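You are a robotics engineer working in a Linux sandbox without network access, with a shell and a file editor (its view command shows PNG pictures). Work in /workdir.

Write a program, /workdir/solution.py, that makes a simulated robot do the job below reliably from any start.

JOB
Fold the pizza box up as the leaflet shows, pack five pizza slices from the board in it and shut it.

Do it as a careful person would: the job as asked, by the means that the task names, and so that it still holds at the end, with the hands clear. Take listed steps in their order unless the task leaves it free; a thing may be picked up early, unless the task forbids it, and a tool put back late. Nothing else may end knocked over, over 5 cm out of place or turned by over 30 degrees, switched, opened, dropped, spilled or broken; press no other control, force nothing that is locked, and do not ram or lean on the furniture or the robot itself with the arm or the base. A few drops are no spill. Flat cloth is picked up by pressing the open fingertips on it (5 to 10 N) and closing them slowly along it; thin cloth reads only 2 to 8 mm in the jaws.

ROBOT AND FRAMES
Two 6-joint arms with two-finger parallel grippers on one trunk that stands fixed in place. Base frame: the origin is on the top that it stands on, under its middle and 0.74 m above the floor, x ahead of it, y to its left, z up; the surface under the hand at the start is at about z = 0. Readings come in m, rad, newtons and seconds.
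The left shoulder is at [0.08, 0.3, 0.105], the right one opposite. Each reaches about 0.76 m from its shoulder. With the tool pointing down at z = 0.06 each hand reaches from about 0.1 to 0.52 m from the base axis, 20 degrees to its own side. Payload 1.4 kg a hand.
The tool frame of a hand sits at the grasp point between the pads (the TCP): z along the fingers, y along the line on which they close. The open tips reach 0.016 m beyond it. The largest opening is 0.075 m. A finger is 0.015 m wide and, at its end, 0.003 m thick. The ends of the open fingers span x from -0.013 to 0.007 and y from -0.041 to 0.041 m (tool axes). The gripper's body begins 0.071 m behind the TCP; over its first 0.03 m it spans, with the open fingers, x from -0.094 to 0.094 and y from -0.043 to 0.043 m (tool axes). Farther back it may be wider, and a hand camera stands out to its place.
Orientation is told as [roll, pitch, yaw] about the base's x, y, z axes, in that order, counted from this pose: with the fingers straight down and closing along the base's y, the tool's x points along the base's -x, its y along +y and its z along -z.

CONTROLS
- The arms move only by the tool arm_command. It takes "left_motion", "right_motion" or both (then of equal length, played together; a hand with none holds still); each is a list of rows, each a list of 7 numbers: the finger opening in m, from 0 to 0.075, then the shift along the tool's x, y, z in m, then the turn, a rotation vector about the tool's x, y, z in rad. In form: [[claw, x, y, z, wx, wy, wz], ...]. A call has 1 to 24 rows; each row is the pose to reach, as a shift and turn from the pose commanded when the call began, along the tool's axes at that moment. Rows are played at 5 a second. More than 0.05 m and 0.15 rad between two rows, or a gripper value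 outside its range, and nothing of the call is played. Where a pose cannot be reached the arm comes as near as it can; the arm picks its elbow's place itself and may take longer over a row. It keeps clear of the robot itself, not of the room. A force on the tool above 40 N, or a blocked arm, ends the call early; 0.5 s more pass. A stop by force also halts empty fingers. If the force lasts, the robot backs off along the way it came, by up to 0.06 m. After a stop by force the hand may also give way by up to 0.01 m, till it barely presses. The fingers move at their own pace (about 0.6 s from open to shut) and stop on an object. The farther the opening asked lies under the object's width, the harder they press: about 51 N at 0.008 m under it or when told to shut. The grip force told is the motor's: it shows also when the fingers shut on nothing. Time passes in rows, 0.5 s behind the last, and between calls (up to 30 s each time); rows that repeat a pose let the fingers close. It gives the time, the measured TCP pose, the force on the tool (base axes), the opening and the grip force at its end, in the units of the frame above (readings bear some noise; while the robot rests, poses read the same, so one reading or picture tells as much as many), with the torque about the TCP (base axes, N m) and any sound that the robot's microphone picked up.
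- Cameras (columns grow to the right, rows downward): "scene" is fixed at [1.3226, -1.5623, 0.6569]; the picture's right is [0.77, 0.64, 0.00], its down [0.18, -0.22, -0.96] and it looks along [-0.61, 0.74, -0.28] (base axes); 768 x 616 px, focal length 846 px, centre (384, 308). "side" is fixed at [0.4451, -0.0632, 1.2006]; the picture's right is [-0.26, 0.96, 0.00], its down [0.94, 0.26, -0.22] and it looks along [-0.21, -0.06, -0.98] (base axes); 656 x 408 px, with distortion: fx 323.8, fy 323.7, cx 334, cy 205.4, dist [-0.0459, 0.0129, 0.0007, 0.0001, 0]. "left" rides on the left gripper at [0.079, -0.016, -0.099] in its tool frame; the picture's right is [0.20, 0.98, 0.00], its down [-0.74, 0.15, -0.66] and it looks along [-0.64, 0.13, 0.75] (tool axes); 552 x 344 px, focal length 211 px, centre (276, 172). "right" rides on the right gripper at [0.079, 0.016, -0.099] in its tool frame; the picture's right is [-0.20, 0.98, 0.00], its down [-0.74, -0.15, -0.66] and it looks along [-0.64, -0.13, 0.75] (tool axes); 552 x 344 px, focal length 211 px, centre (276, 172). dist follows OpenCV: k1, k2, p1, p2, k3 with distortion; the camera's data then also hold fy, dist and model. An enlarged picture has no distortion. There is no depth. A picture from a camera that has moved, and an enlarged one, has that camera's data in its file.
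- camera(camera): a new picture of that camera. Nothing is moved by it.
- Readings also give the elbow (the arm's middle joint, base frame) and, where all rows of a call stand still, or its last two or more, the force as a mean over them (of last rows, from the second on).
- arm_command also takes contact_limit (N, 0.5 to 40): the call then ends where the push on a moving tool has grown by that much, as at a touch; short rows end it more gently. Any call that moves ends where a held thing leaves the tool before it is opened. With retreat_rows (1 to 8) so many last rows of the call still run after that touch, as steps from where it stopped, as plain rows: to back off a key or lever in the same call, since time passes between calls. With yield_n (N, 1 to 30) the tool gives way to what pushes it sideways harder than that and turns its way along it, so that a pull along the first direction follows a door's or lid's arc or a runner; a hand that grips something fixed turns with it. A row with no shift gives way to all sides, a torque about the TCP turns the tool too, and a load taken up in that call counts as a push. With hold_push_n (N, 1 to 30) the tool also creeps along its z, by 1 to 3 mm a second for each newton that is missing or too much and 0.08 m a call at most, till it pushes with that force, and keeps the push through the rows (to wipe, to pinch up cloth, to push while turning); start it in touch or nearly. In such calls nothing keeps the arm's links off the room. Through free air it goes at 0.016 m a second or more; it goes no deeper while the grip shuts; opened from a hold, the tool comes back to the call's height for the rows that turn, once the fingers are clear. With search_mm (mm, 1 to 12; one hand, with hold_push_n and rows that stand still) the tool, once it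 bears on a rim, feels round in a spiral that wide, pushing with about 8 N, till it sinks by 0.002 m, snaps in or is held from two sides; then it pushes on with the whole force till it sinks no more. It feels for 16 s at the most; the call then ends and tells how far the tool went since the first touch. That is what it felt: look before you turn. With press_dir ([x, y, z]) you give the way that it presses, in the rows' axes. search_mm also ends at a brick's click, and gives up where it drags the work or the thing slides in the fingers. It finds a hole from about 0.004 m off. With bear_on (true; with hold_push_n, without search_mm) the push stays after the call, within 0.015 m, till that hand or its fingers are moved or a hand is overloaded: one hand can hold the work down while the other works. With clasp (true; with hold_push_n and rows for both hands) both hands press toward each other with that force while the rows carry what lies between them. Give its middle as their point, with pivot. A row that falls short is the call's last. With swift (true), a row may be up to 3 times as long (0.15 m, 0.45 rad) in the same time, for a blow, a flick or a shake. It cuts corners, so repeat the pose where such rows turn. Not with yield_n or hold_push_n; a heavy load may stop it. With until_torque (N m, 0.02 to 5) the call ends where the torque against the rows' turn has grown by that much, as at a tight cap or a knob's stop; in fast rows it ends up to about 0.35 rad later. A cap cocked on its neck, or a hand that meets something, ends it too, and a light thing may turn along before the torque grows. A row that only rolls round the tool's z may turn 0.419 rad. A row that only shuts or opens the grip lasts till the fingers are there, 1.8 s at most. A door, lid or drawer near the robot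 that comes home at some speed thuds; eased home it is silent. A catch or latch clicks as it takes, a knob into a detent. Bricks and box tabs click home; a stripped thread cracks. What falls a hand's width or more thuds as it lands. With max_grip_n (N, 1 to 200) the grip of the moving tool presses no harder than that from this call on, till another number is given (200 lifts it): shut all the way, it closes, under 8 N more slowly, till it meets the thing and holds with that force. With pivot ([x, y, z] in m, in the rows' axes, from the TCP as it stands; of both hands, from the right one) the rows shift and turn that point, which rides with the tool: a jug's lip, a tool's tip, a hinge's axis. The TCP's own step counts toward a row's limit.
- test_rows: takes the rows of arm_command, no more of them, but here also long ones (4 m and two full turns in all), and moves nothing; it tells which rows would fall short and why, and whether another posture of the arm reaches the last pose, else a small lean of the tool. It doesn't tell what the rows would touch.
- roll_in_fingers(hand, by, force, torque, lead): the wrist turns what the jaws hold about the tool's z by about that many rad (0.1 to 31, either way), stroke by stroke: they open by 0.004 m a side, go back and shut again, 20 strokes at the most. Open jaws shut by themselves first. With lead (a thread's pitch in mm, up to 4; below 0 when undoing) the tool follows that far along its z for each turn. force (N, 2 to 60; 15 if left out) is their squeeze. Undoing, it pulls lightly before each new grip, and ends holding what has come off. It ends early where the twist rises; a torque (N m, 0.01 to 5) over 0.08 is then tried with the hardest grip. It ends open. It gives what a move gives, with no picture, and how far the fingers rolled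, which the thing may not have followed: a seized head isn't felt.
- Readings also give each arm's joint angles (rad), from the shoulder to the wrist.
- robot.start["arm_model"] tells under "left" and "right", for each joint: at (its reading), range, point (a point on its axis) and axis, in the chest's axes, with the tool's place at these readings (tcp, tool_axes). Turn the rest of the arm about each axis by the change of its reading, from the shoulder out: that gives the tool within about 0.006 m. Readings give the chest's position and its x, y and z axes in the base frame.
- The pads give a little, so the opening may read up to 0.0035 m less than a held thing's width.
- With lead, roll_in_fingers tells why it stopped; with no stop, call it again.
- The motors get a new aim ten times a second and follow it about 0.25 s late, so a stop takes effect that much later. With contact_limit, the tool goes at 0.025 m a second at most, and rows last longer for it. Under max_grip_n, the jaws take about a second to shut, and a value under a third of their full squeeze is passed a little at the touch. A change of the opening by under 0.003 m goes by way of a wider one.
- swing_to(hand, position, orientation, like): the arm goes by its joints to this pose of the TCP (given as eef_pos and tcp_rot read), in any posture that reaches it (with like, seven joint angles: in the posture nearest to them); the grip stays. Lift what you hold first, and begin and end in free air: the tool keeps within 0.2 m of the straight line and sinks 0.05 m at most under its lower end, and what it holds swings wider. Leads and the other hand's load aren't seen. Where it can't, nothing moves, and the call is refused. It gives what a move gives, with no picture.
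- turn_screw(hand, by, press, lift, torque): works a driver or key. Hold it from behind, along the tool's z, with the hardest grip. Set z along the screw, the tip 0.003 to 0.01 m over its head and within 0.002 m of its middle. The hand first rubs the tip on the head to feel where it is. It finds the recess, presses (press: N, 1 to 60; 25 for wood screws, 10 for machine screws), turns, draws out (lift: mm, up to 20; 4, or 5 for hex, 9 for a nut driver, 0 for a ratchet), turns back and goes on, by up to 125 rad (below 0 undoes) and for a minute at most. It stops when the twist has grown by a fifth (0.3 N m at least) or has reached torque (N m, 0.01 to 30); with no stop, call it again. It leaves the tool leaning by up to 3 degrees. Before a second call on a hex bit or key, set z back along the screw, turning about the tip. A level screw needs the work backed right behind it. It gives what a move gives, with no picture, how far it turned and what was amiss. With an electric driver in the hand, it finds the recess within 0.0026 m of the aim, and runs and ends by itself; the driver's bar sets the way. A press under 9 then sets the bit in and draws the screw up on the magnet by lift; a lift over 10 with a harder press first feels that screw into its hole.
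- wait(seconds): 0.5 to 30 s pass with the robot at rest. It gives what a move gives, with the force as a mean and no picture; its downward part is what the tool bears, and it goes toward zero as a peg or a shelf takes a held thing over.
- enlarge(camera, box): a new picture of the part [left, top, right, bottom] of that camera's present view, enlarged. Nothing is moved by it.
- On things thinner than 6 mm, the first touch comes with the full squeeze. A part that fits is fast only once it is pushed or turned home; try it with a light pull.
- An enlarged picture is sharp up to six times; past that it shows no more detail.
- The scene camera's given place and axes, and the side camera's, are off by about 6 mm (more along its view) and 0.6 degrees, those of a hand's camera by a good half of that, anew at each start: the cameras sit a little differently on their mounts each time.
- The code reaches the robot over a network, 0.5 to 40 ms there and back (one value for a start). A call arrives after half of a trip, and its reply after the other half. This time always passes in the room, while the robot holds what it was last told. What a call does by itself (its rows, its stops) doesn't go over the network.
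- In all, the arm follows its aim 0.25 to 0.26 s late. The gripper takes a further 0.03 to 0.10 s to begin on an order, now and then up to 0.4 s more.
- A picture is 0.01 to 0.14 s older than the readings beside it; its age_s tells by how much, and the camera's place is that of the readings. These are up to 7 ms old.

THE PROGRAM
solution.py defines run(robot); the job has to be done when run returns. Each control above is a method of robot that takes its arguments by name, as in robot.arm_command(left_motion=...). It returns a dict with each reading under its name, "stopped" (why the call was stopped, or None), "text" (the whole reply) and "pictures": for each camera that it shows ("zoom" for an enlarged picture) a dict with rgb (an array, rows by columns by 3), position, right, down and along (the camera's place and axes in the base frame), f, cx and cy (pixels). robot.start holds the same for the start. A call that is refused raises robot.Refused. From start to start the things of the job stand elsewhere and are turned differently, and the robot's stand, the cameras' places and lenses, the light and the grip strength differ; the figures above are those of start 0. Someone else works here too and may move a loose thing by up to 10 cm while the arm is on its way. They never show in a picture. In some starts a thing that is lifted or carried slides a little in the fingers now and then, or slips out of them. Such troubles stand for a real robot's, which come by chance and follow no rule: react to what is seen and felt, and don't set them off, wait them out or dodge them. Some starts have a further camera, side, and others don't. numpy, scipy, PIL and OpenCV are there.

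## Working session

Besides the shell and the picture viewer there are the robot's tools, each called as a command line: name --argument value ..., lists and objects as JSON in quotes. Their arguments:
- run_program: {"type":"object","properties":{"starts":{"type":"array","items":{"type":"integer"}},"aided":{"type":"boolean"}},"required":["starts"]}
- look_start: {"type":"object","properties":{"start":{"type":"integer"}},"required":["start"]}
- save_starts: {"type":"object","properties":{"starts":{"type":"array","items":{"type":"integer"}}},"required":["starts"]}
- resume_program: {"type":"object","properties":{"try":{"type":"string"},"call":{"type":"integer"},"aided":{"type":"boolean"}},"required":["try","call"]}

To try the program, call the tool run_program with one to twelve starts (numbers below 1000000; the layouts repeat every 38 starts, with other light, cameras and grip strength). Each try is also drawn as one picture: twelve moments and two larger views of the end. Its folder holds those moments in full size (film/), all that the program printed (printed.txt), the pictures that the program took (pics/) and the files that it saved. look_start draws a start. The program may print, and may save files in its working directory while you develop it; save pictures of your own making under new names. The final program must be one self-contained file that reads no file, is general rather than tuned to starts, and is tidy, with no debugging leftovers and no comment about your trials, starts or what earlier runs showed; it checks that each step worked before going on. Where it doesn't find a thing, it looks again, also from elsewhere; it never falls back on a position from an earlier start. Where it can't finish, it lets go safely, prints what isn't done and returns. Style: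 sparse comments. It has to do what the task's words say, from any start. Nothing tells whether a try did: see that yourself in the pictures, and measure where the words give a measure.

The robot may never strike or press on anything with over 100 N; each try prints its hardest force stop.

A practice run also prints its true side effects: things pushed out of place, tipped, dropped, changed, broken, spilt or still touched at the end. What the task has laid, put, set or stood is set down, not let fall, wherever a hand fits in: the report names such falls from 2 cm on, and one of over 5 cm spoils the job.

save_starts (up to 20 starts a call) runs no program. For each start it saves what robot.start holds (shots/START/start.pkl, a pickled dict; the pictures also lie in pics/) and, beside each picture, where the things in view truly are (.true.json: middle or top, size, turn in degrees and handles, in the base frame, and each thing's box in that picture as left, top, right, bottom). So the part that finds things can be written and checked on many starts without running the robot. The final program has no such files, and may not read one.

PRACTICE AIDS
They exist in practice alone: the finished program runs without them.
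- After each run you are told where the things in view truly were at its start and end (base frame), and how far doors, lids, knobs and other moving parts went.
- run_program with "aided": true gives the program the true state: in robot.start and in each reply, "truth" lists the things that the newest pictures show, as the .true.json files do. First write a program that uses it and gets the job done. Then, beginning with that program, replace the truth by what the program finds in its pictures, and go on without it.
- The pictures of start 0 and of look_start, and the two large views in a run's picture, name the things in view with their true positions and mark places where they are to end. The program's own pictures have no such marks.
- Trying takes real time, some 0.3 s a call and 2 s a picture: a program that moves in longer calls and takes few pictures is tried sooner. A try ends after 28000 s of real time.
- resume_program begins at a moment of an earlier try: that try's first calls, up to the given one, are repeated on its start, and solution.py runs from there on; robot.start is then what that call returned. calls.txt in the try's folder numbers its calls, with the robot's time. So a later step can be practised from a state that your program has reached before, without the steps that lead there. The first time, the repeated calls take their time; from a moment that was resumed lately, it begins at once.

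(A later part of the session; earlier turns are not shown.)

```bash
cd /workdir && cat src/rig.py src/sight.py
```

```text
STIFFNESS = vec(200, 220, 220, 13.2, 11, 10)
OPEN = 0.075


class Snag(Exception):
    """A move that did not go as planned."""


def other(hand):
    return HANDS[1 - HANDS.index(hand)]


def tip_pose(point, R, side=0.0):
    """The tool pose that puts the fingertips' middle (or the spot `side` along the tool's y) at the point."""
    return pose(point - R @ vec(0, side, TIP), R)


class Step:
    """One aim of a hand: true tool pose, opening asked, a force to exert at a point, and the opening expected."""

    def __init__(self, T, jaw, force=(0, 0, 0), at=None, span=None):
        self.T, self.jaw, self.span = T, jaw, jaw if span is None else span
        self.at = apply(T, (0, 0, TIP)) if at is None else at
        self.wrench = np.r_[force, np.cross(self.at - T[:3, 3], force)]

    def placed(self, frame, vigour=1.0):
        return Step(frame @ self.T, self.jaw, vigour * frame[:3, :3] @ self.wrench[:3], apply(frame, self.at), self.span)


class Rig:
    """Moves the hands in true coordinates, allowing for the arms' errors and softness."""

    def __init__(self, robot):
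        self.robot, self.now = robot, robot.start
        self.lenses = {name: View(name, picture, None) for name, picture in robot.start['pictures'].items()}
        self.fixed = [name for name in self.lenses if name not in HANDS]
        self.world = World(robot.start)
        self.command, self.aim, self.synced = {}, {}, {}
        self.carrying, self.clicks = None, 0
        for hand in HANDS:
            self.rebase(hand, min(OPEN, self.now[hand + '_width']))

    def call(self, name, **args):
        reply = getattr(self.robot, name)(**args)
        if 'left_eef_pos' in reply:
            self.clicks += sum(line.count('click') for line in reply['text'].splitlines() if line.startswith('heard'))
            self.now = dict(reply, clicks=self.clicks)
        return reply

    def tool(self, hand):
        return self.world.tool(hand, self.now)

    def width(self, hand):
        return self.now[hand + '_width']

    def posture(self, hand, T=None):
        return self.world.chain[hand].joints([self.aim[hand].T if T is None else T])[0][0]

    def balls(self, hand):
        return arm_balls(self.world.chain[hand], self.posture(hand), self.width(hand))

    def rebase(self, hand, jaw):
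        self.command[hand], self.aim[hand], self.synced[hand] = read_pose(self.now, hand), Step(self.tool(hand), jaw), False

    def motor_poses(self, hand, steps):
        chain = self.world.chain[hand]
        out = []
        for step, q in zip(steps, self.world.motor_joints(hand, [s.T for s in steps])):
            if step.wrench.any():
                q = q + chain.jacobian(q).T @ step.wrench / STIFFNESS
            out.append(chain.forward(np.clip(q, chain.range[:, 0] + 0.03, chain.range[:, 1] - 0.03)))
        return out

    def between(self, hand, steps, pace, twist):
        """Fills in rows between the steps, so that none is longer than pace (m) and twist (rad)."""
        out, a = [], self.aim[hand]
        for b in steps:
            jaw = a.jaw if abs(b.jaw - a.jaw) < 0.0032 and b.jaw > 0 else b.jaw
            d, angle = gap(a.T, b.T)
            n = max(1, math.ceil(max(d / pace, angle / twist, np.abs(b.wrench - a.wrench)[:3].max() / 5) - 0.01))
            for s in np.arange(1, n + 1) / n:
                out.append(Step(blend(a.T, b.T, s), jaw))
                out[-1].wrench = a.wrench + s * (b.wrench - a.wrench)
            a = out[-1]
        return out

    def move(self, hand, *steps, pace=0.03, twist=0.145, rest=0, **options):
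        rows = self.between(hand, steps, pace, twist)
        rows += rows[-1:] * rest
        todo = list(zip(self.motor_poses(hand, rows), rows))
        while todo:
            part, last = [], self.command[hand]
            while todo and len(part) < 24:
                T, row = todo[0]
                d, angle = gap(last, T)
                n = math.ceil(max(d / 0.049, angle / 0.149))
                last = blend(last, T, 1 / n) if n > 1 else todo.pop(0)[0]
                part.append((last, row))
            shifts = [inv(self.command[hand]) @ T for T, _ in part]
            motion = [[float(np.clip(row.jaw, 0, OPEN)), *D[:3, 3].tolist(), *rotvec(D[:3, :3]).tolist()]
                      for D, (_, row) in zip(shifts, part)]
            reply = self.call('arm_command', **{hand + '_motion': motion}, **options)
            self.command[hand], self.aim[hand] = part[-1]
            slip = re.search(r'row (\d+).*held thing left', reply['stopped'] or '')
            if slip and self.carrying != hand:
                todo = part[int(slip[1]):] + todo
                self.command = {h: read_pose(self.now, h) for h in HANDS}
            elif reply['stopped'] or any('out of reach' in key for key in reply):
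                for h in HANDS if reply['stopped'] else [hand]:
                    self.rebase(h, self.aim[h].jaw)
                raise Snag(reply['stopped'] or 'out of reach')

    def swing(self, hand, T):
        M = self.motor_poses(hand, [Step(T, 0)])[0]
        like = np.insert(self.posture(hand, M), 2, 0).tolist()
        orientation = Rotation.from_matrix(M[:3, :3] @ DOWN).as_euler('xyz').tolist()
        try:
            reply = self.call('swing_to', hand=hand, position=M[:3, 3].tolist(), orientation=orientation, like=like)
        except self.robot.Refused:
            return
        if reply['stopped']:
            self.rebase(hand, self.aim[hand].jaw)
            raise Snag(reply['stopped'])
        self.command[hand], self.aim[hand], self.synced[hand] = M, Step(T, self.aim[hand].jaw), True

    def feel(self, hand, step, spot, height, stay=0):
        """Touches down with this spot of the tool on something of known height. Gives the error that remains."""
        self.move(hand, Step(shifted(step.T, 0.006 * Z), step.jaw), rest=1)
        free = self.now[hand + '_force'][2]
        for dz in np.arange(0, -0.022, -0.003):
            self.move(hand, Step(shifted(step.T, dz * Z), step.jaw, -7 * Z), pace=0.004, rest=1)
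            push = self.now[hand + '_force'][2] - free
            if push > 3.5:
                break
        else:
            raise Snag('nothing under the finger')
        height -= 0.00015 * push
        self.world.felt(hand, self.now, spot, height, 0.0007)
        here = self.tool(hand)
        self.aim[hand] = Step(here, step.jaw, -7 * Z)
        for force in (11, 15, 19, 22, 25):
            if self.now[hand + '_force'][2] - free < stay:
                self.move(hand, Step(here, step.jaw, -force * Z), rest=1)
        return apply(here, spot)[2] - height

    def view(self, camera, around=None, half=0.3):
        if around is None:
            return View(camera, self.call('camera', camera=camera)['pictures'][camera], self.now)
        whole = self.lenses[camera]
        centre, depth = whole.project(self.world.eye(whole), np.asarray(around, float))
        size = np.minimum(whole.size, whole.size / whole.size[0] * 2 * half * whole.f / depth)
        corner = np.clip(centre - size / 2, 0, whole.size - size)
        box = [int(a) for a in (*corner, *(corner + size))]
        return View(camera, self.call('enlarge', camera=camera, box=box)['pictures']['zoom'], self.now)


class Plan:
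    """A level raster in a frame's x and y, onto which pictures are laid."""

    def __init__(self, frame, low, high, cell, height=0.0):
        self.frame, self.low, self.cell = frame, vec(*low), cell
        self.xy = np.stack(np.meshgrid(*[np.arange(a, b + cell / 2, cell) for a, b in zip(low, high)], indexing='ij'), -1)
        self.points = apply(frame, np.insert(self.xy, 2, height, 2))

    def lay(self, world, view):
        """The log colours of the cells, and which of them are in sight."""
        uv, depth = view.project(world.eye(view), self.points)
        colour = view.sample(view.log, uv)
        seen = ~np.isnan(colour[..., 0]) & (depth > 0.04) & (view.sample(world.robot_mask(view), uv, 1) == 0)
        return np.nan_to_num(colour, nan=4.0), seen


    def fall(self, value, seen, blur):
        """The direction in which a value drops from cell to cell, as complex numbers of up to unit size."""
        g = -(ndimage.gaussian_filter(value, 0.7, (1, 0)) + 1j * ndimage.gaussian_filter(value, 0.7, (0, 1)))
        return ndimage.gaussian_filter(g / (np.abs(g) + 0.07) * ndimage.binary_erosion(seen, iterations=2), blur / self.cell)

    def match(self, field, spots, weights, headings):
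        """How well a pattern of weights at spots (x + iy) suits the field, for each heading and each cell as its origin."""
        shape = [fft.next_fast_len(n + int(np.abs(spots).max() / self.cell)) for n in field.shape]
        spectrum, out = fft.fft2(field, shape), []
        for spin in np.exp(1j * np.asarray(headings)):
            kernel, p = np.zeros(shape, np.complex64), np.round(spots * spin / self.cell)
            np.add.at(kernel, (p.real.astype(int), p.imag.astype(int)), weights * (spin if np.iscomplexobj(weights) else 1))
            out.append(fft.ifft2(spectrum * fft.fft2(kernel).conj()).real[:field.shape[0], :field.shape[1]])
        return np.array(out)

    def peaks(self, score, headings, apart):
        """The best places in turn, as score and pose, each this far from those before it."""
        best, which = score.max(0), score.argmax(0)
        while best.max() > -np.inf:
            i = np.unravel_index(best.argmax(), best.shape)
            yield best[i], self.frame @ flat_pose(*self.xy[i], headings[which[i]])
            best[np.linalg.norm(self.xy - self.xy[i], axis=2) < apart] = -np.inf


def warmth(colour):
    return colour[..., 0] - colour[..., 2]


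def outline_places(world, views, plan, value, outline, normals, headings):
    """Places where the value drops outward all along this outline."""
    field = sum(plan.fall(value(colour), seen, 0.012 if view.camera in HANDS else 0.008) * (0.5 if view.camera == 'scene' else 1)
                for view in views for colour, seen in [plan.lay(world, view)])
    return plan.peaks(plan.match(field, outline @ (1, 1j), normals @ (1, 1j), headings), headings, 0.05)


def find_blank(world, views):
    """Searches the table for the flat blank, either way round. Tells whether it was found."""
    beyond = MARK_XY + 0.012 * MARK_NORMAL
    rim = ~np.any([inside(panel['outline'], beyond) for panel in PANELS.values()], 0)
    places = outline_places(world, views, Plan(np.eye(4), (-0.3, -0.9), (0.95, 0.9), 0.008), lambda colour: colour.mean(2),
                            MARK_XY[rim], MARK_NORMAL[rim], np.radians(np.arange(0, 360, 4)))
    before, results = world.state(views), []
    for _, T in itertools.islice(places, 2):
        for flip in (0, math.pi):
            world.put_box(T @ about(-0.066 * X, Z, flip), 0.015, 0.05)
            shown = sorted(views, key=lambda view: -np.abs(world.odds(view, world.marks(view))).sum() * (1 + (view.camera not in HANDS)))
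            results.append((sum(settle(world, [view])[1] for view in shown[:5]), world.state(views), shown[5:]))
            world.restore(before)
    merit, state, rest = max(results, key=lambda r: r[0])
    world.restore(state)
    return merit + sum(settle(world, [view])[1] for view in rest) > 300


def find_board(world, views, near):
    """The board, whose middle lies near this point."""
    s = np.linspace(-0.95, 0.95, 40)
    outline = np.array([(k, t)[::d] for d in (1, -1) for k in (1, -1) for t in s])
    plan = Plan(pose((*near[:2], 0)), (-0.34, -0.34), (0.34, 0.34), 0.004, BOARD[2] * 0.7)
    places = outline_places(world, views, plan, warmth, outline * BOARD[:2], np.trunc(outline), np.radians(np.arange(0, 180, 2)))
    return next(T for _, T in places if np.linalg.norm(T[:2, 3] - near[:2]) < 0.16)


def _topping():
    """Spots on and around a slice's top, their yellowness (cheese, sauce, crust, sausage), and how alike all slices are there."""
    x, y = (a.ravel() for a in np.meshgrid(np.arange(-28, 29, 2), np.arange(-62, 63, 2)))
    sausage = np.minimum(np.hypot(x, y + 26), np.hypot(x, y - 8))
    value = np.select([(np.abs(x) > 21) | (np.abs(y) > 53), y > 39, y > 33, sausage < 13.5], [0, 0.15, -0.4, -0.6], 0.28)
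    return (x + 1j * y) / 1000, value - value.mean(), np.select([sausage < 9, sausage < 17], [0.3, 0.05], 1)


SPOTS, TOPPING, ALIKE = _topping()


def yellowness(colour):
    return np.clip(colour @ (-1, 2, -1), -0.7, 0.4)


def slice_fit(view, eye, T):
    """How like a slice the picture is at this place (up to 1), and how much of the place is in sight."""
    uv, depth = view.project(eye, apply(T, np.column_stack([SPOTS.real, SPOTS.imag, 0 * ALIKE + SLICE[2]]))[None])
    colour = view.sample(view.log, uv)[0]
    seen = ~np.isnan(colour[:, 0]) & (depth[0] > 0.03) & (view.sample(view.hidden, uv, 1)[0] == 0)
    if seen.mean() < 0.3:
        return 0, 0
    cov = np.cov(yellowness(colour[seen]) + 0.3 * colour[seen, 1], TOPPING[seen], aweights=ALIKE[seen])
    return cov[0, 1] / np.sqrt((cov[0, 0] + 0.004) * cov[1, 1] + 1e-9), seen.mean()


def find_slices(world, view, near, half, ground):
    """The slices that this view shows lying at this height around a point: worth of the sighting, and pose."""
    plan = Plan(pose((*near[:2], ground)), (-half, -half), (half, half), 0.004, SLICE[2])
    colour, seen = plan.lay(world, view)
    red = ndimage.binary_opening(seen & (yellowness(colour) < -0.25) & (colour[..., 0] - colour[..., 1] > 0.4), np.ones((3, 3)))
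    if not red.any():
        return []
    plan = Plan(plan.frame, plan.xy[red].min(0) - 0.06, plan.xy[red].max(0) + 0.06, 0.004, SLICE[2])
    colour, seen = plan.lay(world, view)
    found, eye, headings = [], world.eye(view), np.radians(np.arange(0, 360, 12))
    for score, T in itertools.islice(plan.peaks(plan.match(yellowness(colour) * seen, SPOTS, TOPPING, headings), headings, 0.036), 10):
        if score < 0.25 * TOPPING @ TOPPING:
            break
        fits = [optimize.minimize(lambda p: -slice_fit(view, eye, T @ flat_pose(*p))[0], start, method='Nelder-Mead',
                                  options=dict(initial_simplex=start + np.diag([0.003, 0.003, 0.08, 0])[:, :3], xatol=0.01, fatol=0.002))
                for start in (vec(0, 0, 0), vec(0, -0.018, math.pi))]
        T = T @ flat_pose(*min(fits, key=lambda fit: fit.fun).x)
        like, seen = slice_fit(view, eye, T)
        if like > 0.5 and seen > 0.5:
            found.append((like * seen, T))
    return distinct(found)


def distinct(sightings):
    kept = []
    for worth, T in sorted(sightings, key=lambda s: -s[0]):
        if all(outside(U, SLICE, T[:3, 3]) > 0.012 for _, U in kept):
            kept.append((worth, T))
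    return kept


def find_table(world, views, board):
    """The rectangle around the robot that is as grey as its top, with the warmer floor outside."""
    plan = Plan(np.eye(4), (-1, -1), (1, 1), 0.008)
    votes, count = np.zeros((2, *plan.xy.shape[:2]))
    near = (np.linalg.norm(plan.xy - (0.1, 0), axis=2) < 0.5)
    for view in views:
        colour, seen = plan.lay(world, view)
        seen &= (np.linalg.norm(plan.xy, axis=2) < 0.9) & (plan.xy[..., 0] > -0.1) & (outside(board, BOARD, plan.xy) > 0.02)
        if (seen & near).sum() > 50:
            warm = ndimage.median_filter(warmth(colour), 3)
            grey = min(0.25, np.percentile(warm[seen & near], 30))
            weight = seen * (0.4 if view.camera == 'scene' else 1)
            votes, count = votes + weight * np.clip((grey + 0.17 - warm) / 0.1, -1, 1), count + weight
    votes = votes / (count + 0.3) + 0.5 * (outside(board, BOARD, plan.xy) < 0.02)
    middle, best = len(votes) // 2, (-np.inf,)
    for yaw in np.radians(np.arange(-45, 45, 1.5)):
        at = (plan.xy @ turn(Z, yaw)[:2, :2].T - plan.low) / plan.cell
        turned = ndimage.map_coordinates(votes, np.moveaxis(at, 2, 0), order=1)
        edges = np.array([[middle - 12, middle + 12]] * 2)
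        for axis in (1, 0) * 3:
            sums = np.cumsum(np.moveaxis(turned, axis, 0)[:, slice(*edges[1 - axis])].sum(1) + 0.01)
            edges[axis] = np.argmin(sums[:middle - 10]) + 1, middle + 11 + np.argmax(sums[middle + 10:])
        best = max(best, (turned[slice(*edges[0]), slice(*edges[1])].sum(), yaw, (edges - 0.5) * plan.cell - 1), key=lambda b: b[0])
    _, yaw, edges = best
    return flat_pose(0, 0, yaw) @ pose((*edges.mean(1), 0)), np.diff(edges)[:, 0] / 2


CHAINS = [('front', 'rim', 'inner'), ('back', 'lid')] + [(name,) for name in FOLDS if name[-1] in '+-' or name == 'flap']


def fold_cases(names):
    if len(names) == 1:
        return np.radians(np.arange(-1.5, 120, 1.5))[:, None]
    if len(names) == 2:
        return np.radians([(back, lid) for back in range(0, 97, 6) for lid in range(-6, 102, 2)])
    loose = [(front, min(curl, 82), max(0, curl - 82)) for front in range(0, 95, 3) for curl in range(0, 128, 4)]
    return np.radians(loose + [[LOCKED[name] for name in names]])


def settle(world, views, known=NAMES):
    """Fits the box to the views, leaving out those that don't agree with it. Gives the ones that do, and their merit."""
    before = world.state(views)
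    while views:
        world.fit(views, known)
        merit = [world.merit(view, known) for view in views]
        if min(merit) > 0:
            return views, sum(merit)
        world.restore(before)
        views = [view for view, m in zip(views, merit) if m > min(merit)]
    return [], 0


def best_of(world, views, attempts):
    """Tries each of these: a shift of the box, how far it may be off, and the panels to go by. Keeps the best fit."""
    before, results = world.state(views), []
    for move, shift, known in attempts:
        world.x[:3] += move
        world.loosen(shift, 4 * shift)
        results.append((*settle(world, views, known), world.state(views)))
        world.restore(before)
    good, merit, state = max(results, key=lambda r: r[1])
    if good:
        world.restore(state)
    return good, merit


ROUND_ABOUT = [vec(0.07 * math.cos(a), 0.07 * math.sin(a), 0) for a in np.radians(np.arange(0, 360, 60))] + [0.3 * Z, -0.3 * Z]


def study(world, views, likely, doubtful, wide=False):
    """Finds the box in the views and reads the doubtful folds, given sets of likely angles.
    Gives how sure each chain of folds is, or None if the box wasn't found."""
    chains = [names for names in CHAINS if set(names) & set(doubtful)]
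    known = [name for name in NAMES if name not in branch(*sum(chains, ()))]
    good, merit = best_of(world, views, [(0, 0.008, known)])
    if merit < 80 or len(good) < len(views):
        good, merit = best_of(world, views, [(0, 0.008 * (not good), known), (0, 0.008, NAMES), (0, 0.025, known)])
    for moves, choices in (([0], (NAMES, lying(world.folds()))), (ROUND_ABOUT * wide, (known,)), (ROUND_ABOUT * wide, (NAMES,))):
        if moves and not good:
            good = best_of(world, views, [(move, 0.03, panels) for move in moves for panels in choices])[0]
    if not good:
        return None
    odds, sure = dict(zip(NAMES, world.agreement(good, known))), {}
    todo = [names for names in CHAINS if names in chains or sum(odds[name] for name in names) < -12]
    for k, names in enumerate(todo):
        if names[0] in LOCKED and locked(world.folds()) and not (names == CHAINS[0] and names in chains):
            continue
        cases, before = fold_cases(names), world.state()
        off = np.min([np.abs(np.cumsum(cases - [folds[name] for name in names], 1)).max(1) for folds in likely], 0)
        unread = branch(*sum((later for later in todo[k + 1:] if later in chains), ()))
        sure[names] = world.read(good, names, cases, -np.minimum(off / 0.2, 5), [name for name in NAMES if name not in unread])
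        world.scores[names] = world.last
        if names not in chains and sure[names] < 0.9:
            world.restore(before)
        if locked(world.folds()):
            for name, angle in LOCKED.items():
                world.assume(world.index(name), rad(angle), 0.05 if name in ('rim', 'inner') else 0.008)
    if todo:
        world.fit(good)
    return sure
```

```bash
cd /workdir && cat src/e18.py && sed -n 1,227p src/dev.py && cat brief.py seg.sh
```

```text
def run(robot):
    variant('e30', [dict(limit=1500), dict(no_side=1, limit=1500)])
    SNAP.update(['shut', 'lock'])
    logged_run(robot)


import pickle, time, traceback
T0 = time.time()
LOG = open('log.txt', 'w')
np.set_printoptions(suppress=True, precision=1, linewidth=200)
SHORT = {'front wall': 'front', 'wall top': 'rim', 'inner wall': 'inner', 'back wall': 'back', 'lid': 'lid', 'lid flap': 'flap',
         'left side': 'side-', 'right side': 'side+', 'left front ear': 'ear-', 'right front ear': 'ear+',
         'left back ear': 'heel-', 'right back ear': 'heel+', 'left lid wing': 'wing-', 'right lid wing': 'wing+'}
TRUTH = dict(folds={}, seen=set(), box=None, slices=[], board=None)
RECORD, VIEWS, SHOWN, SAID, COUNT, FRESH, SNAP = [], [], {}, set(), [0], set(), set()


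def log(*a):
    print(*a, file=LOG, flush=True)


def ints(a):
    return ','.join(f'{x:.0f}' for x in a)


def note(reply):
    if not reply.get('truth'):
        return
    TRUTH['seen'], TRUTH['slices'] = set(), []
    for t in reply['truth']:
        n = t['name'].replace('pizza box ', '')
        if n in SHORT:
            TRUTH['folds'][SHORT[n]] = t['now']; TRUTH['seen'].add(SHORT[n]); FRESH.add(SHORT[n])
        elif n == 'pizza box':
            TRUTH['box'] = t
        elif n == 'pizza slice':
            TRUTH['slices'].append(t)
        elif n == 'board':
            TRUTH['board'] = t


def hook(cls, name):
    def wrapper(f):
        old = getattr(cls, name)
        setattr(cls, name, lambda self, *a, **k: f(old, self, *a, **k))
    return wrapper


@hook(Rig, 'call')
def _(old, self, name, **args):
    if self.now['time'] > OPT.get('limit', 9999) and not OPT.get('over'):
        OPT['over'] = 1
        raise Stuck('OUT OF TIME')
    r = old(self, name, **args)
    COUNT[0] += 1
    note(r)
    if 'left_eef_pos' in r:
        RECORD.append(dict(name=name, args=args, reply={k: v for k, v in r.items() if k not in ('pictures', 'text')}))
    if r.get('stopped'):
        log('   stopped:', r['stopped'][:110])
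    for line in r['text'].split('\n'):
        if line.strip() and not line.startswith(('time', 'left_', 'right_', 'chest', 'truth', 'left joints allow', 'right joints allow')) and name not in ('camera', 'enlarge') and line[:40] not in SAID:
            log('   TEXT', line[:250])
            if 'short' not in line and 'sound' not in line and 'click' not in line and 'heard' not in line:
                SAID.add(line[:40])
    return r


def true_box():
    b = TRUTH['box']
    return flat_pose(b['centre'][0], b['centre'][1], rad(b['yaw'] - 90))


def true_slice(t):
    return pose(vec(*t['centre']) - 0.01 * Z, turn(Z, rad(t['yaw'])))


def box_error(w):
    if not TRUTH['box']:
        return ''
    return 'err ' + ints([*(w.x[:2] - true_box()[:2, 3]) * 1e3, deg(wrap(w.x[2] - yaw_of(true_box())))])


def show(g, h, tag=''):
    b = TRUTH['box']
    T = g.tool(h); B = g.world.box()
    w = g.now[h + '_width']
    e = np.degrees(rotvec(T[:3, :3] @ g.aim[h].T[:3, :3].T))
    ang = ' '.join(f"{k}={v:.0f}" for k, v in sorted(TRUTH['folds'].items()) if abs(v - SHOWN.get(k, 0)) > 1.5)
    SHOWN.update({k: v for k, v in TRUTH['folds'].items() if abs(v - SHOWN.get(k, 0)) > 1.5})
    box = f" box={ints(vec(*b['centre']) * 1000)} {b['yaw'] - 90:.0f} t{b['tilt']}" if b else ''
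    log(f"{tag} {h[0]} tip={ints(apply(inv(B) @ T, (0, 0, TIP)) * 1000)} w={w * 1000:.0f} e={ints(e)} F={ints(g.now[h + '_force'])} g={g.now[h + '_gripper_force']:.0f}" + (box if box != SHOWN.get('box') else '') + ' ' + ang)
    SHOWN['box'] = box


@hook(Rig, 'view')
def _(old, self, camera, around=None, half=0.3):
    v = old(self, camera, around, half)
    VIEWS.append(dict(camera=camera, jpg=cv2.imencode('.jpg', v.rgb, [cv2.IMWRITE_JPEG_QUALITY, 96, cv2.IMWRITE_JPEG_SAMPLING_FACTOR, cv2.IMWRITE_JPEG_SAMPLING_FACTOR_444])[1], f=v.f, centre=v.centre, told=v.told, call=COUNT[0], job=getattr(self, 'job_name', ('survey', '')),
                      reply={k: a for k, a in self.now.items() if k not in ('pictures', 'text')}, x=self.world.x.copy(), P=self.world.P.copy(),
                      truth=pickle.loads(pickle.dumps(TRUTH)), site=dict(vars(self.site)), packed=self.packed))
    return v


@hook(Hands, 'play')
def _(old, self, hand, move, box, vigour):
    old(self, hand, move, box, vigour)
    show(self, hand, ' ')
    if self.job_name[0] in SNAP:
        self.view('scene', box[:3, 3] + 0.04 * Z, 0.25)


@hook(Hands, 'take_hold')
def _(old, self, hand, *a):
    old(self, hand, *a)
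    show(self, hand, '  hold')


@hook(Packer, 'attempt')
def _(old, self, job, hand, way, *a):
    self.job_name = job.name
    log(f'# {job.name} {hand} cost {way.cost:.1f} call {COUNT[0]} t={self.now["time"]:.0f} cpu {time.process_time():.0f}')
    old(self, job, hand, way, *a)


@hook(Packer, 'move_box')
def _(old, self, jobs, ready):
    self.job_name = ('drag', 'box')
    log(f'# {self.job_name} for {ready[0].name} call {COUNT[0]} t={self.now["time"]:.0f} cpu {time.process_time():.0f}')
    old(self, jobs, ready)


_snag = Snag.__init__
Snag.__init__ = lambda self, *a: (log('SNAG', *a), _snag(self, *a))[1]
_study = study


def study(w, views, likely, doubtful, wide=False):
    sure = _study(w, views, likely, doubtful, wide)
    log('   study', ''.join(v.camera[:2] for v in views), 'LOST' if sure is None else ' '.join(f'{n[0]}:{deg(w.fold(n[0])):.0f}/{s:.2f}' for n, s in sure.items()))
    return sure


@hook(Watcher, 'look')
def _(old, self, hand, likely, doubtful):
    FRESH.clear()
    old(self, hand, likely, doubtful)
    w, a = self.world, self.angles()
    ang = ' '.join(f"{k}={v:.0f}" for k, v in sorted(a.items()) if abs(v - SHOWN.get('e' + k, 0)) > 2.5)
    SHOWN.update({'e' + k: v for k, v in a.items() if abs(v - SHOWN.get('e' + k, 0)) > 2.5})
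    bad = ' '.join(f"{k}:{a[k]:.0f}~{TRUTH['folds'][k]:.0f}" for k in sorted(FRESH) if abs(a[k] - TRUTH['folds'][k]) > (15 if k in ('rim', 'inner') else 6))
    log('   look', ints(w.x[:3] * [1e3, 1e3, 57.3]), box_error(w), '->', ang, 'WRONG ' + bad if bad else '')


@hook(Watcher, 'check_box')
def _(old, self, hand):
    x, n = self.world.x.copy(), COUNT[0]
    box = old(self, hand)
    log('   check', COUNT[0] - n, 'moved', ints((self.world.x - x)[:3] * [1e3, 1e3, 57.3]), box_error(self.world))
    return box


@hook(Watcher, 'find_pizza')
def _(old, self, *a):
    n = COUNT[0]
    old(self, *a)
    b = TRUTH['board']
    log('   pizza', len(self.site.slices), 'calls', COUNT[0] - n, 'board', ints(self.site.board[:2, 3] * 1e3), b and 'err ' + ints((self.site.board[:2, 3] - b['centre'][:2]) * 1e3), [round(T[2, 3] * 1e3) for T in self.site.slices])


@hook(Watcher, 'slices_in_box')
def _(old, self, view):
    found = old(self, view)
    B = inv(self.world.box())
    log('   in box', [ints([*(B @ T)[:2, 3] * 1e3, deg(yaw_of(B @ T)) % 180]) for _, T in found],
        [ints([*apply(inv(true_box()), t['centre']) * 1e3, (t['yaw'] - TRUTH['box']['yaw'] + 90) % 180]) for t in TRUTH['slices']
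         if np.abs(apply(inv(true_box()), t['centre'])[:2] / (0.09, 0.135)).max() <= 1])
    return found


def _plain(o):
    if isinstance(o, dict):
        return {k: _plain(v) for k, v in o.items()}
    if isinstance(o, (list, tuple)):
        return (list if isinstance(o, list) else tuple)(_plain(v) for v in o)
    return o


def variant(tag, options):
    import os
    for i in range(99):
        try:
            os.close(os.open(f'/tmp/variant_{tag}_{i}', os.O_CREAT | os.O_EXCL))
            break
        except FileExistsError:
            pass
    OPT.update(options[i % len(options)])
    log('variant', i, OPT, os.getcwd())


@hook(Packer, '__init__')
def _(old, self, robot):
    old(self, robot)
    if OPT.get('no_side'):
        self.fixed = ['scene']
        robot.start['pictures'].pop('side', None)


@hook(Packer, 'work')
def _(old, self):
    try:
        old(self)
        log('DONE')
    except Stuck as e:
        log('STUCK', e)
        raise


_run = run


def logged_run(robot):
    note(robot.start)
    try:
        _run(robot)
    except Exception:
        log(traceback.format_exc())
        raise
    finally:
        pickle.dump(_plain(dict(views=VIEWS, record=RECORD, start=dict(robot.start))), open('rec.pkl', 'wb'))
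        log(f'real {time.time() - T0:.0f} sim {RECORD[-1]["reply"]["time"]:.0f} cpu {time.process_time():.0f}')
import sys,re,glob
pat = sys.argv[2:] 
for d in sorted(glob.glob(f'/workdir/runs/{sys.argv[1]}_*'), key=lambda d: int(d.split('start')[1])):
    if pat and d.split('start')[1] not in pat: continue
    L=open(d+'/log.txt').read().split('\n')
    print('==',d.split('_')[-1],re.sub(r"variant \d+| /.*|'", '', L[0])[:90] if L[0].startswith('variant') else '')
    out=[]; st={}; peak={}; looks=0
    def flush():
        if out and peak: out[-1]+=' '+','.join(f'{k}{peak[k]}>{st[k]}' if peak[k]!=st[k] else f'{k}{st[k]}' for k in peak if abs(peak[k]-b0.get(k,0))>9 or abs(st[k]-b0.get(k,0))>5)
    b0={}
    for l in L:
        if l.startswith('#'):
            flush(); peak={}; b0=dict(st); looks=0
            m=re.match(r"# \('(\w+)', '?([\w+-]+)'?\) (\w)",l)
            t=re.search(r't=(\d+)',l)[1]
            out.append(f'{t} drag' if m[1]=='drag' else f'{t} {m[1][:5]} {m[2]} {m[3]}:')
        elif l.startswith('SNAG') and out: out[-1]+=' SNAG('+(re.search(r'\d+ N',l) or re.search(r'(?<=SNAG).{0,26}',l))[0].strip()+')'
        elif l.startswith(('real','STUCK','DONE','Traceback')): flush(); peak={}; out.append(l)
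        elif l.startswith('   study'): looks+=1
        elif l.startswith('   look') and out:
            if looks>1: out[-1]+=f' L{looks}'
            if 'WRONG' in l: out[-1]+=' ['+l.split('WRONG ')[1]+']'
            e=re.search(r'err (-?\d+),(-?\d+),(-?\d+)',l)
            if e and (max(abs(int(e[1])),abs(int(e[2])))>25 or abs(int(e[3]))>5): out[-1]+=' '+e[0]
        elif ' tip=' in l:
            for k,v in re.findall(r' ([a-z]{3,5}[+-]?)=(-?\d+)(?= |$)',l):
                st[k]=int(v); peak[k]=max(peak.get(k,-99),int(v))
    print(' | '.join(out))
#!/bin/bash
# seg.sh run pattern [nth]
awk -v p="$2" -v k="${3:-1}" '/^#/{f=0; if (index($0,p)) {n++; if (n==k) f=1}} f' runs/$1/log.txt | grep -v "TEXT" | sed -E 's/ cpu [0-9.]+//; s/stopped: stopped in //; s/the force on the tool passed its limit//; s/\(the readings.*//' | grep -v '^SNAG stopped' | cut -c1-130
```

```bash
cd /workdir && ls -d tries/046* 2>/dev/null | head -3; ls | head -100 | tr '\n' ' '; nproc; free -g | head -2
```

```text
__pycache__ a.txt b.txt base.py brief.py build.sh e1.txt e2.txt e_1.py e_2.py e_3.py ed.py f0.txt f1.txt f10.txt f11.txt f12.txt f13.txt f14.txt f15.txt f16.txt f17.txt f18.txt f19.txt f2.txt f3.txt f4.txt f5.txt f6.txt f7.txt f8.txt f9.txt fail0.pkl fail0a.pkl fail10.pkl fail10a.pkl fail11a.pkl fail12.pkl fail13.pkl fail13a.pkl fail15.pkl fail17.pkl fail18.pkl fail18a.pkl fail19.pkl fail19a.pkl fail1a.pkl fail2.pkl fail2a.pkl fail3.pkl fail3a.pkl fail4.pkl fail4a.pkl fail5a.pkl fail6a.pkl fail7a.pkl fail8.pkl fail8a.pkl fail9.pkl fail9a.pkl fake.py fit_a.pkl fk.sh fs.sh last.sh log.txt mont.py old pick.py pics plot.py prof.pkl rec.py runs seg.sh shots solution.py src start0 t_a.py t_arms.py t_body.py t_calls.py t_d.py t_e.py t_e1.py t_err.py t_fit0.py t_fit1.py t_fs.py t_fs2.py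 t_fs3.py t_g0.py t_g1.py t_grip.py t_h.py t_k.py t_kin.py t_l.py t_l2.py 2
               total        used        free      shared  buff/cache   available
Mem:               3           0           3           0           0           3
```

```bash
cd /workdir && ./seg.sh 046_start2 "# ('shut'" 1; ./seg.sh 046_start3 "# ('shut'" 1; grep -c . runs/046_start3/log.txt; python3 brief.py 046 2 3 | cut -c1-3500; cat rec.py
```

```text
# ('shut', 'lid') right cost 1.9 call 605 t=1235
  hold l tip=87,51,28 w=0 e=1,0,-0 F=-0,2,1 g=26 
   check 1 moved -0,1,-0 err -1,-1,0
  r tip=-249,-64,53 w=74 e=-0,0,1 F=0,-0,1 g=0 
  r tip=0,-66,149 w=75 e=-1,-0,2 F=-2,-2,3 g=2 box=280,-161,2 -266 t0 lid=18
   row 7 (right hand):  at 51 N 
   study risc back:93/1.00 flap:81/0.00 heel+:86/0.00 heel-:90/0.00
   study riscri back:93/1.00 flap:81/0.00 heel+:86/0.00 heel-:90/0.00
   study riscrile back:90/0.00 flap:50/0.51 heel+:87/0.00 heel-:90/0.00
   study riscrileri back:28/1.00 flap:100/0.31
   look 280,-157,91 err -1,-2,1 -> back=28 flap=100 lid=10 wing+=90 WRONG flap:100~82
# ('shut', 'lid') right cost 1.4 call 664 t=1192
  hold l tip=86,-48,30 w=0 e=-0,0,-1 F=-2,0,0 g=43 
   check 1 moved -0,5,0 err -1,-3,0
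  r tip=-252,29,44 w=75 e=-0,-0,0 F=-1,-1,1 g=0 
  r tip=-10,31,146 w=75 e=-3,-2,1 F=4,-6,4 g=2 box=262,64,2 -228 t0 flap=79 lid=17
   row 8 (right hand):  at 52 N 
   study riscsi back:88/0.48 flap:64/0.84 heel+:88/0.00 heel-:89/0.05
   study riscsiri back:88/0.36 flap:64/0.85 heel+:88/0.00 heel-:89/0.05
   study riscsiriri back:88/0.53 flap:64/0.85 heel+:88/0.00 heel-:89/0.05
   study scsiririle back:95/0.27 flap:92/0.74
   look 261,55,129 err 3,-13,5 -> back=95 flap=92 lid=12 WRONG back:95~67 flap:92~81
442
== start2  {no_side: 1, limit: 1500}
86 pry side+ r: side+23 | 98 pry side+ r: side+100>47 | 110 pry side- r: side-17 | 126 pry side- r: side-85>41 | 138 press side+ r: side+141>76 | 152 flatt side+ r: side+136>79 | 167 flatt side+ r: side+136>80 | 181 flatt side+ r: side+139>81 | 194 press side- r: side-140>76 | 209 flatt side- r: side-140>81 | 222 flatt side- r: side-139>82 | 236 flatt side- r: side-141>83 | 249 crack heel- r: heel-119>62 | 278 tuck heel- r: heel-168>92 | 290 drag side+89 | 329 crack heel+ r: side+91>82,heel+159>87 | 362 crack ear+ r: ear+136>73 | 389 drag side+90 | 418 crack ear- r: side+82,ear-119>62 | 441 tuck ear- r: ear-136>72 | 458 pry inner r: rim12 | 486 pry inner r: inner11>1,rim61>28 | 498 drag side+90 | 524 raise front l: side+82>75,front68>33,rim50>28,ear-82>72 | 546 drag ear-78,front22 | 574 lock front l: L4 [ear+:66~90 ear-:61~90 front:67~90 inner:9~99] front93>91,ear+111>90,inner99,rim97>81,side+89 | 639 drag SNAG(no place for the box) L2 [ear+:66~90 front:69~90 inner:10~99] | 663 drag SNAG(no place for the box) L2 [ear+:66~90 front:69~90 inner:10~99] | 688 drag SNAG(no place for the box) L2 [ear+:66~90 front:69~90 inner:10~99] | 718 lock front l: SNAG(44 N) L3 ear-90,side-90,inner93 | 765 pry wing- r: inner86,rim93,wing-6 | 787 pry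 wing- r: wing-54>38 | 800 press wing- r: wing-121>65 | 814 flatt wing- r: wing-168>91 | 837 drag | 870 pry flap r: SNAG(40 N) | 880 pry wing+ r: wing+22 | 896 pry wing+ r: wing+94>45 | 908 pry flap r: flap23 | 924 pry flap r: flap97>49 | 938 press flap r: flap122>66 | 951 press flap r: flap122>69 | 963 press flap r: flap147>79 | 977 press wing+ r: wing+154>82 | 994 flatt wing+ r: wing+166>94 | 1008 drag | 1027 drag | 1055 raise lid r: back61>20 | 1086 drag SNAG(no place for the box) | 1112 pack0 slice r:  | 1132 pack1 slice r: | 1151 pack2 slice l: | 1179 pack3 slice l: | 1206 pack4 slice l: | 1235 shut lid r: SNAG(51 N) L4 [flap:100~82] lid18 | 1293 shut lid r: SNAG(49 N) L4 [back:90~36 flap:101~79 lid:20~9] back28 | 1342 shut lid r: SNAG(the box is not where it w) back36,lid9 | 1364 drag  | 1382 shut lid r: SNAG(47 N) L2 [lid:22~11] lid19 | 1421 shut lid r: L4 lid11,back42 | 1479 shut lid r: SNAG(47 N) back90,lid19 | STUCK OUT OF TIME | real 2818 sim 1503 cpu 367
== start3  {limit: 1500}
100 pry side- l:  | 115 pry side- l: side-50>24 | 134 pry side- l: side-95>46 | 149 press side- l: side-140>76 | 167 flatt side- l: side-140>81 | 184 flatt side- l: side-141>83 | 200 flatt side- l: side-141>84 | 215 drag side-90 | 244 pry side+ l: side-84 | 260 pry side+ l: side+58>32 | 274 press side+ l: side+140>76 | 289 flatt side+ l: side+141>81 | 303 flatt side+ l: side+141>83 | 317 flatt side+ l: side+141>83 | 331 crack heel+ r: heel+160>87 | 359 crack ear- l: ear-137>74 | 391 crack ear+ l: ear+136>73 | 419 crack heel- l: heel-89>45 | 441 tuck heel- l: heel-167>90 | 453 drag side+89 | 479 pry inner l: rim17 | 497 pry inner l: rim61>30 | 512 raise front l: front65>31,rim54>30,side+76 | 536 lock front l: L2 ear+108>90,ear-108>90,front93>89,inner93,rim97>87,side-90,side+90 | 594 pry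 wing- r: wing-19 | 612 pry wing- r: wing-95>46 | 627 press wing- r: wing-152>81 | 639 flatt wing- r: wing-162>91 | 653 drag | 683 pry flap l: flap9 | 702 pry flap l: flap83>40 | 716 press flap l: flap154>81 | 731 drag | 756 drag  | 781 drag | 801 pry wing+ r: SNAG(40 N) | 811 flatt wing- r: wing-168>97 | 827 pry wing+ r: SNAG(40 N) L4 | 857 pry wing+ r: L4 wing+17 | 909 pry wing+ r: L2 wing+58>42 | 933 press wing+ r: wing+155>83 | 951 flatt wing+ r: wing+168>94 | 966 drag | 993 raise lid l: back50>16 | 1027 pack0 slice l: | 1047 pack1 slice l: | 1069 pack2 slice l: SNAG(the slice is not where it) | 1092 pack2 slice l: | 1130 pack3 slice l: | 1171 pack4 slice l: | 1192 shut lid r: SNAG(52 N) L4 [back:95~67 flap:92~81] lid17 | 1246 shut lid r: SNAG(the box is not where it w) L4 [back:73~66 flap:73~80] back67 | 1292 shut lid r: SNAG(the box is not where it w) | 1313 drag  | 1339 shut lid r: L4 [back:103~10 flap:81~55 lid:75~46] err 57,39,-14 lid88>64,flap111>37 | DONE | real 2701 sim 1410 cpu 372
import sys,pickle,cv2,numpy as np
def load(run):
    r=pickle.load(open(f'/workdir/runs/{run}/rec.pkl','rb'))
    for v in r['views']:
        if 'jpg' in v: v['rgb']=cv2.imdecode(v['jpg'],1)
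    return r
if __name__=='__main__':
    r=load(sys.argv[1]); a,b=int(sys.argv[2]),int(sys.argv[3]); cam=sys.argv[4] if len(sys.argv)>4 else 'scene'
    cols=int(sys.argv[5]) if len(sys.argv)>5 else 3
    W=1440//cols
    t=[]
    for v in r['views']:
        if a<=v['call']<=b and (cam=='all' or v['camera']==cam or (cam=='hand' and v['camera'] in('left','right'))):
            im=cv2.resize(v['rgb'],(W,int(W*0.75)),interpolation=cv2.INTER_AREA).copy(); cv2.putText(im,f"{v['call']} {v['job']}",(4,16),0,0.5,(255,255,0),1); t.append(im)
    while len(t)%cols: t.append(t[0]*0)
    cv2.imwrite('/workdir/pics/m.png',np.vstack([np.hstack(t[i:i+cols]) for i in range(0,len(t),cols)])[...,::-1])
```

```bash
cd /workdir && python3 rec.py 046_start2 605 640 all 3 && cp pics/m.png pics/m1.png && python3 rec.py 046_start3 664 700 all 3 && cp pics/m.png pics/m2.png; cat src/card.py
```

```text
# The blank in its own frame, in mm: x runs from the lid to the front wall, y across, z up.
THICK = 0.003


def _mirror(half):
    return half + [(x, -y) for x, y in reversed(half)]


def _panels():
    rows = [
        ('base', None, (0, 0), Z, _mirror([(-79, 126.5), (79, 126.5)])),
        ('front', 'base', (79, 0), -Y, _mirror([(79, 127.9), (128.1, 127.9)])),
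        ('rim', 'front', (128.1, 0), -Y, _mirror([(128.1, 123.7), (134.8, 123.7)])),
        ('inner', 'rim', (134.8, 0), -Y, _mirror([(134.8, 123.7), (181.8, 120.5), (181.8, 87.3), (184.9, 85.3),
                                                  (184.9, 54.7), (181.8, 52.7)])),
        ('back', 'base', (-79, 0), Y, _mirror([(-128.2, 126.7), (-79, 126.7)])),
        ('lid', 'back', (-128.2, 0), Y, _mirror([(-276.2, 122.5), (-128.2, 122.5)])),
        ('flap', 'lid', (-276.2, 0), Y, _mirror([(-317, 105.5), (-276.2, 117.5)])),
    ]
    for s, t in ((1, '+'), (-1, '-')):
        for name, parent, (x, y), axis, outline in [
            ('side', 'base', (0, 126.5), s * X, [(-76.4, 126.5), (-76.4, 175.7), (76.4, 175.7), (76.4, 126.5)]),
            ('ear', 'side' + t, (75.8, 0), -Y, [(75.8, 130.6), (75.8, 173.9), (115.4, 173.9), (135.5, 163.9), (135.5, 130.6)]),
            ('heel', 'side' + t, (-75.8, 0), Y, [(-132.2, 130.6), (-132.2, 163.9), (-112.4, 173.9), (-75.8, 173.9), (-75.8, 130.6)]),
            ('wing', 'lid', (0, 122.2), s * X, [(-269.5, 122.2), (-253.5, 163.3), (-180, 163.3), (-162.3, 154.6), (-145.8, 141.7),
                                                (-136, 130.5), (-134.3, 122.2)]),
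        ]:
            rows.append((name + t, parent, (x, s * y), axis, [(a, s * b) for a, b in outline][::s]))
    return {name: dict(parent=parent, point=vec(x / 1000, y / 1000, THICK / 2), axis=axis, outline=np.array(outline) / 1000)
            for name, parent, (x, y), axis, outline in rows}


PANELS = _panels()
NAMES = list(PANELS)
FOLDS = NAMES[1:]
SLOTS = [np.array([(70, 51.8 * s), (74.8, 51.8 * s), (74.8, 88.6 * s), (70, 88.6 * s)])[::s] / 1000 for s in (1, -1)]


def _swing(panel):
    S = np.zeros((4, 4))
    S[:3, :3] = np.cross(np.eye(3), panel['axis'])
    S[:3, 3] = -S[:3, :3] @ panel['point']
    return S


SWINGS = {name: _swing(PANELS[name]) for name in FOLDS}


def panel_frames(folds):
    """Where each panel's flat coordinates lie in the box frame, for these fold angles (rad; single or in stacks)."""
    out = {'base': np.eye(4)}
    for name, S in SWINGS.items():
        a = np.asarray(folds.get(name, 0.0))[..., None, None]
        out[name] = out[PANELS[name]['parent']] @ (np.eye(4) + np.sin(a) * S + (1 - np.cos(a)) * (S @ S))
    return out


LOCKED = {'front': 89.5, 'rim': 83, 'inner': 96, 'side+': 89.5, 'side-': 89.5, 'ear+': 90, 'ear-': 90}


def locked(folds):
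    return folds['front'] > rad(80) and folds['rim'] + folds['inner'] > rad(165)


def enclosed(folds):
    return ['ear+', 'ear-'] * int(locked(folds))


def branch(*names):
    """These panels and all that hang on them."""
    out = list(names)
    for name in FOLDS:
        if PANELS[name]['parent'] in out and name not in out:
            out.append(name)
    return out


def inside(outline, xy):
    a, b = outline, np.roll(outline, -1, 0)
    x, y = xy[:, :1], xy[:, 1:2]
    rise = np.where(b[:, 1] == a[:, 1], 1e-12, b[:, 1] - a[:, 1])
    cross = ((a[:, 1] > y) != (b[:, 1] > y)) & (x < a[:, 0] + (y - a[:, 1]) * (b[:, 0] - a[:, 0]) / rise)
    return cross.sum(1) % 2 == 1


def _edge_marks(step=0.005):
    """Points along all cuts and creases: panel, place, outward normal, and the fold that a crease belongs to."""
    marks = []
    for i, (name, p) in enumerate(PANELS.items()):
        others = [n for n in FOLDS if n == name or PANELS[n]['parent'] == name]
        for outline in [p['outline']] + (SLOTS if name == 'base' else []):
            for a, b in zip(outline, np.roll(outline, -1, 0)):
                length = np.linalg.norm(b - a)
                normal = vec(a[1] - b[1], b[0] - a[0]) / length
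                n = round(length / step)
                for k in range(n):
                    m = a + (b - a) * (k + 0.5) / n
                    fold = -1
                    for o in others:
                        q = PANELS[o]
                        near = abs(np.cross(q['axis'], vec(*m, 0) - q['point'])[2]) < 0.001
                        partner = PANELS[q['parent'] if o == name else o]['outline']
                        if near and inside(partner, (m + 0.0015 * normal)[None])[0]:
                            fold = FOLDS.index(o)
                    marks.append((i, *m, *normal, fold))
    marks = np.array(marks)
    return marks[:, 0].astype(int), marks[:, 1:3], marks[:, 3:5], marks[:, 5].astype(int)


MARK_PANEL, MARK_XY, MARK_NORMAL, MARK_FOLD = _edge_marks()
```

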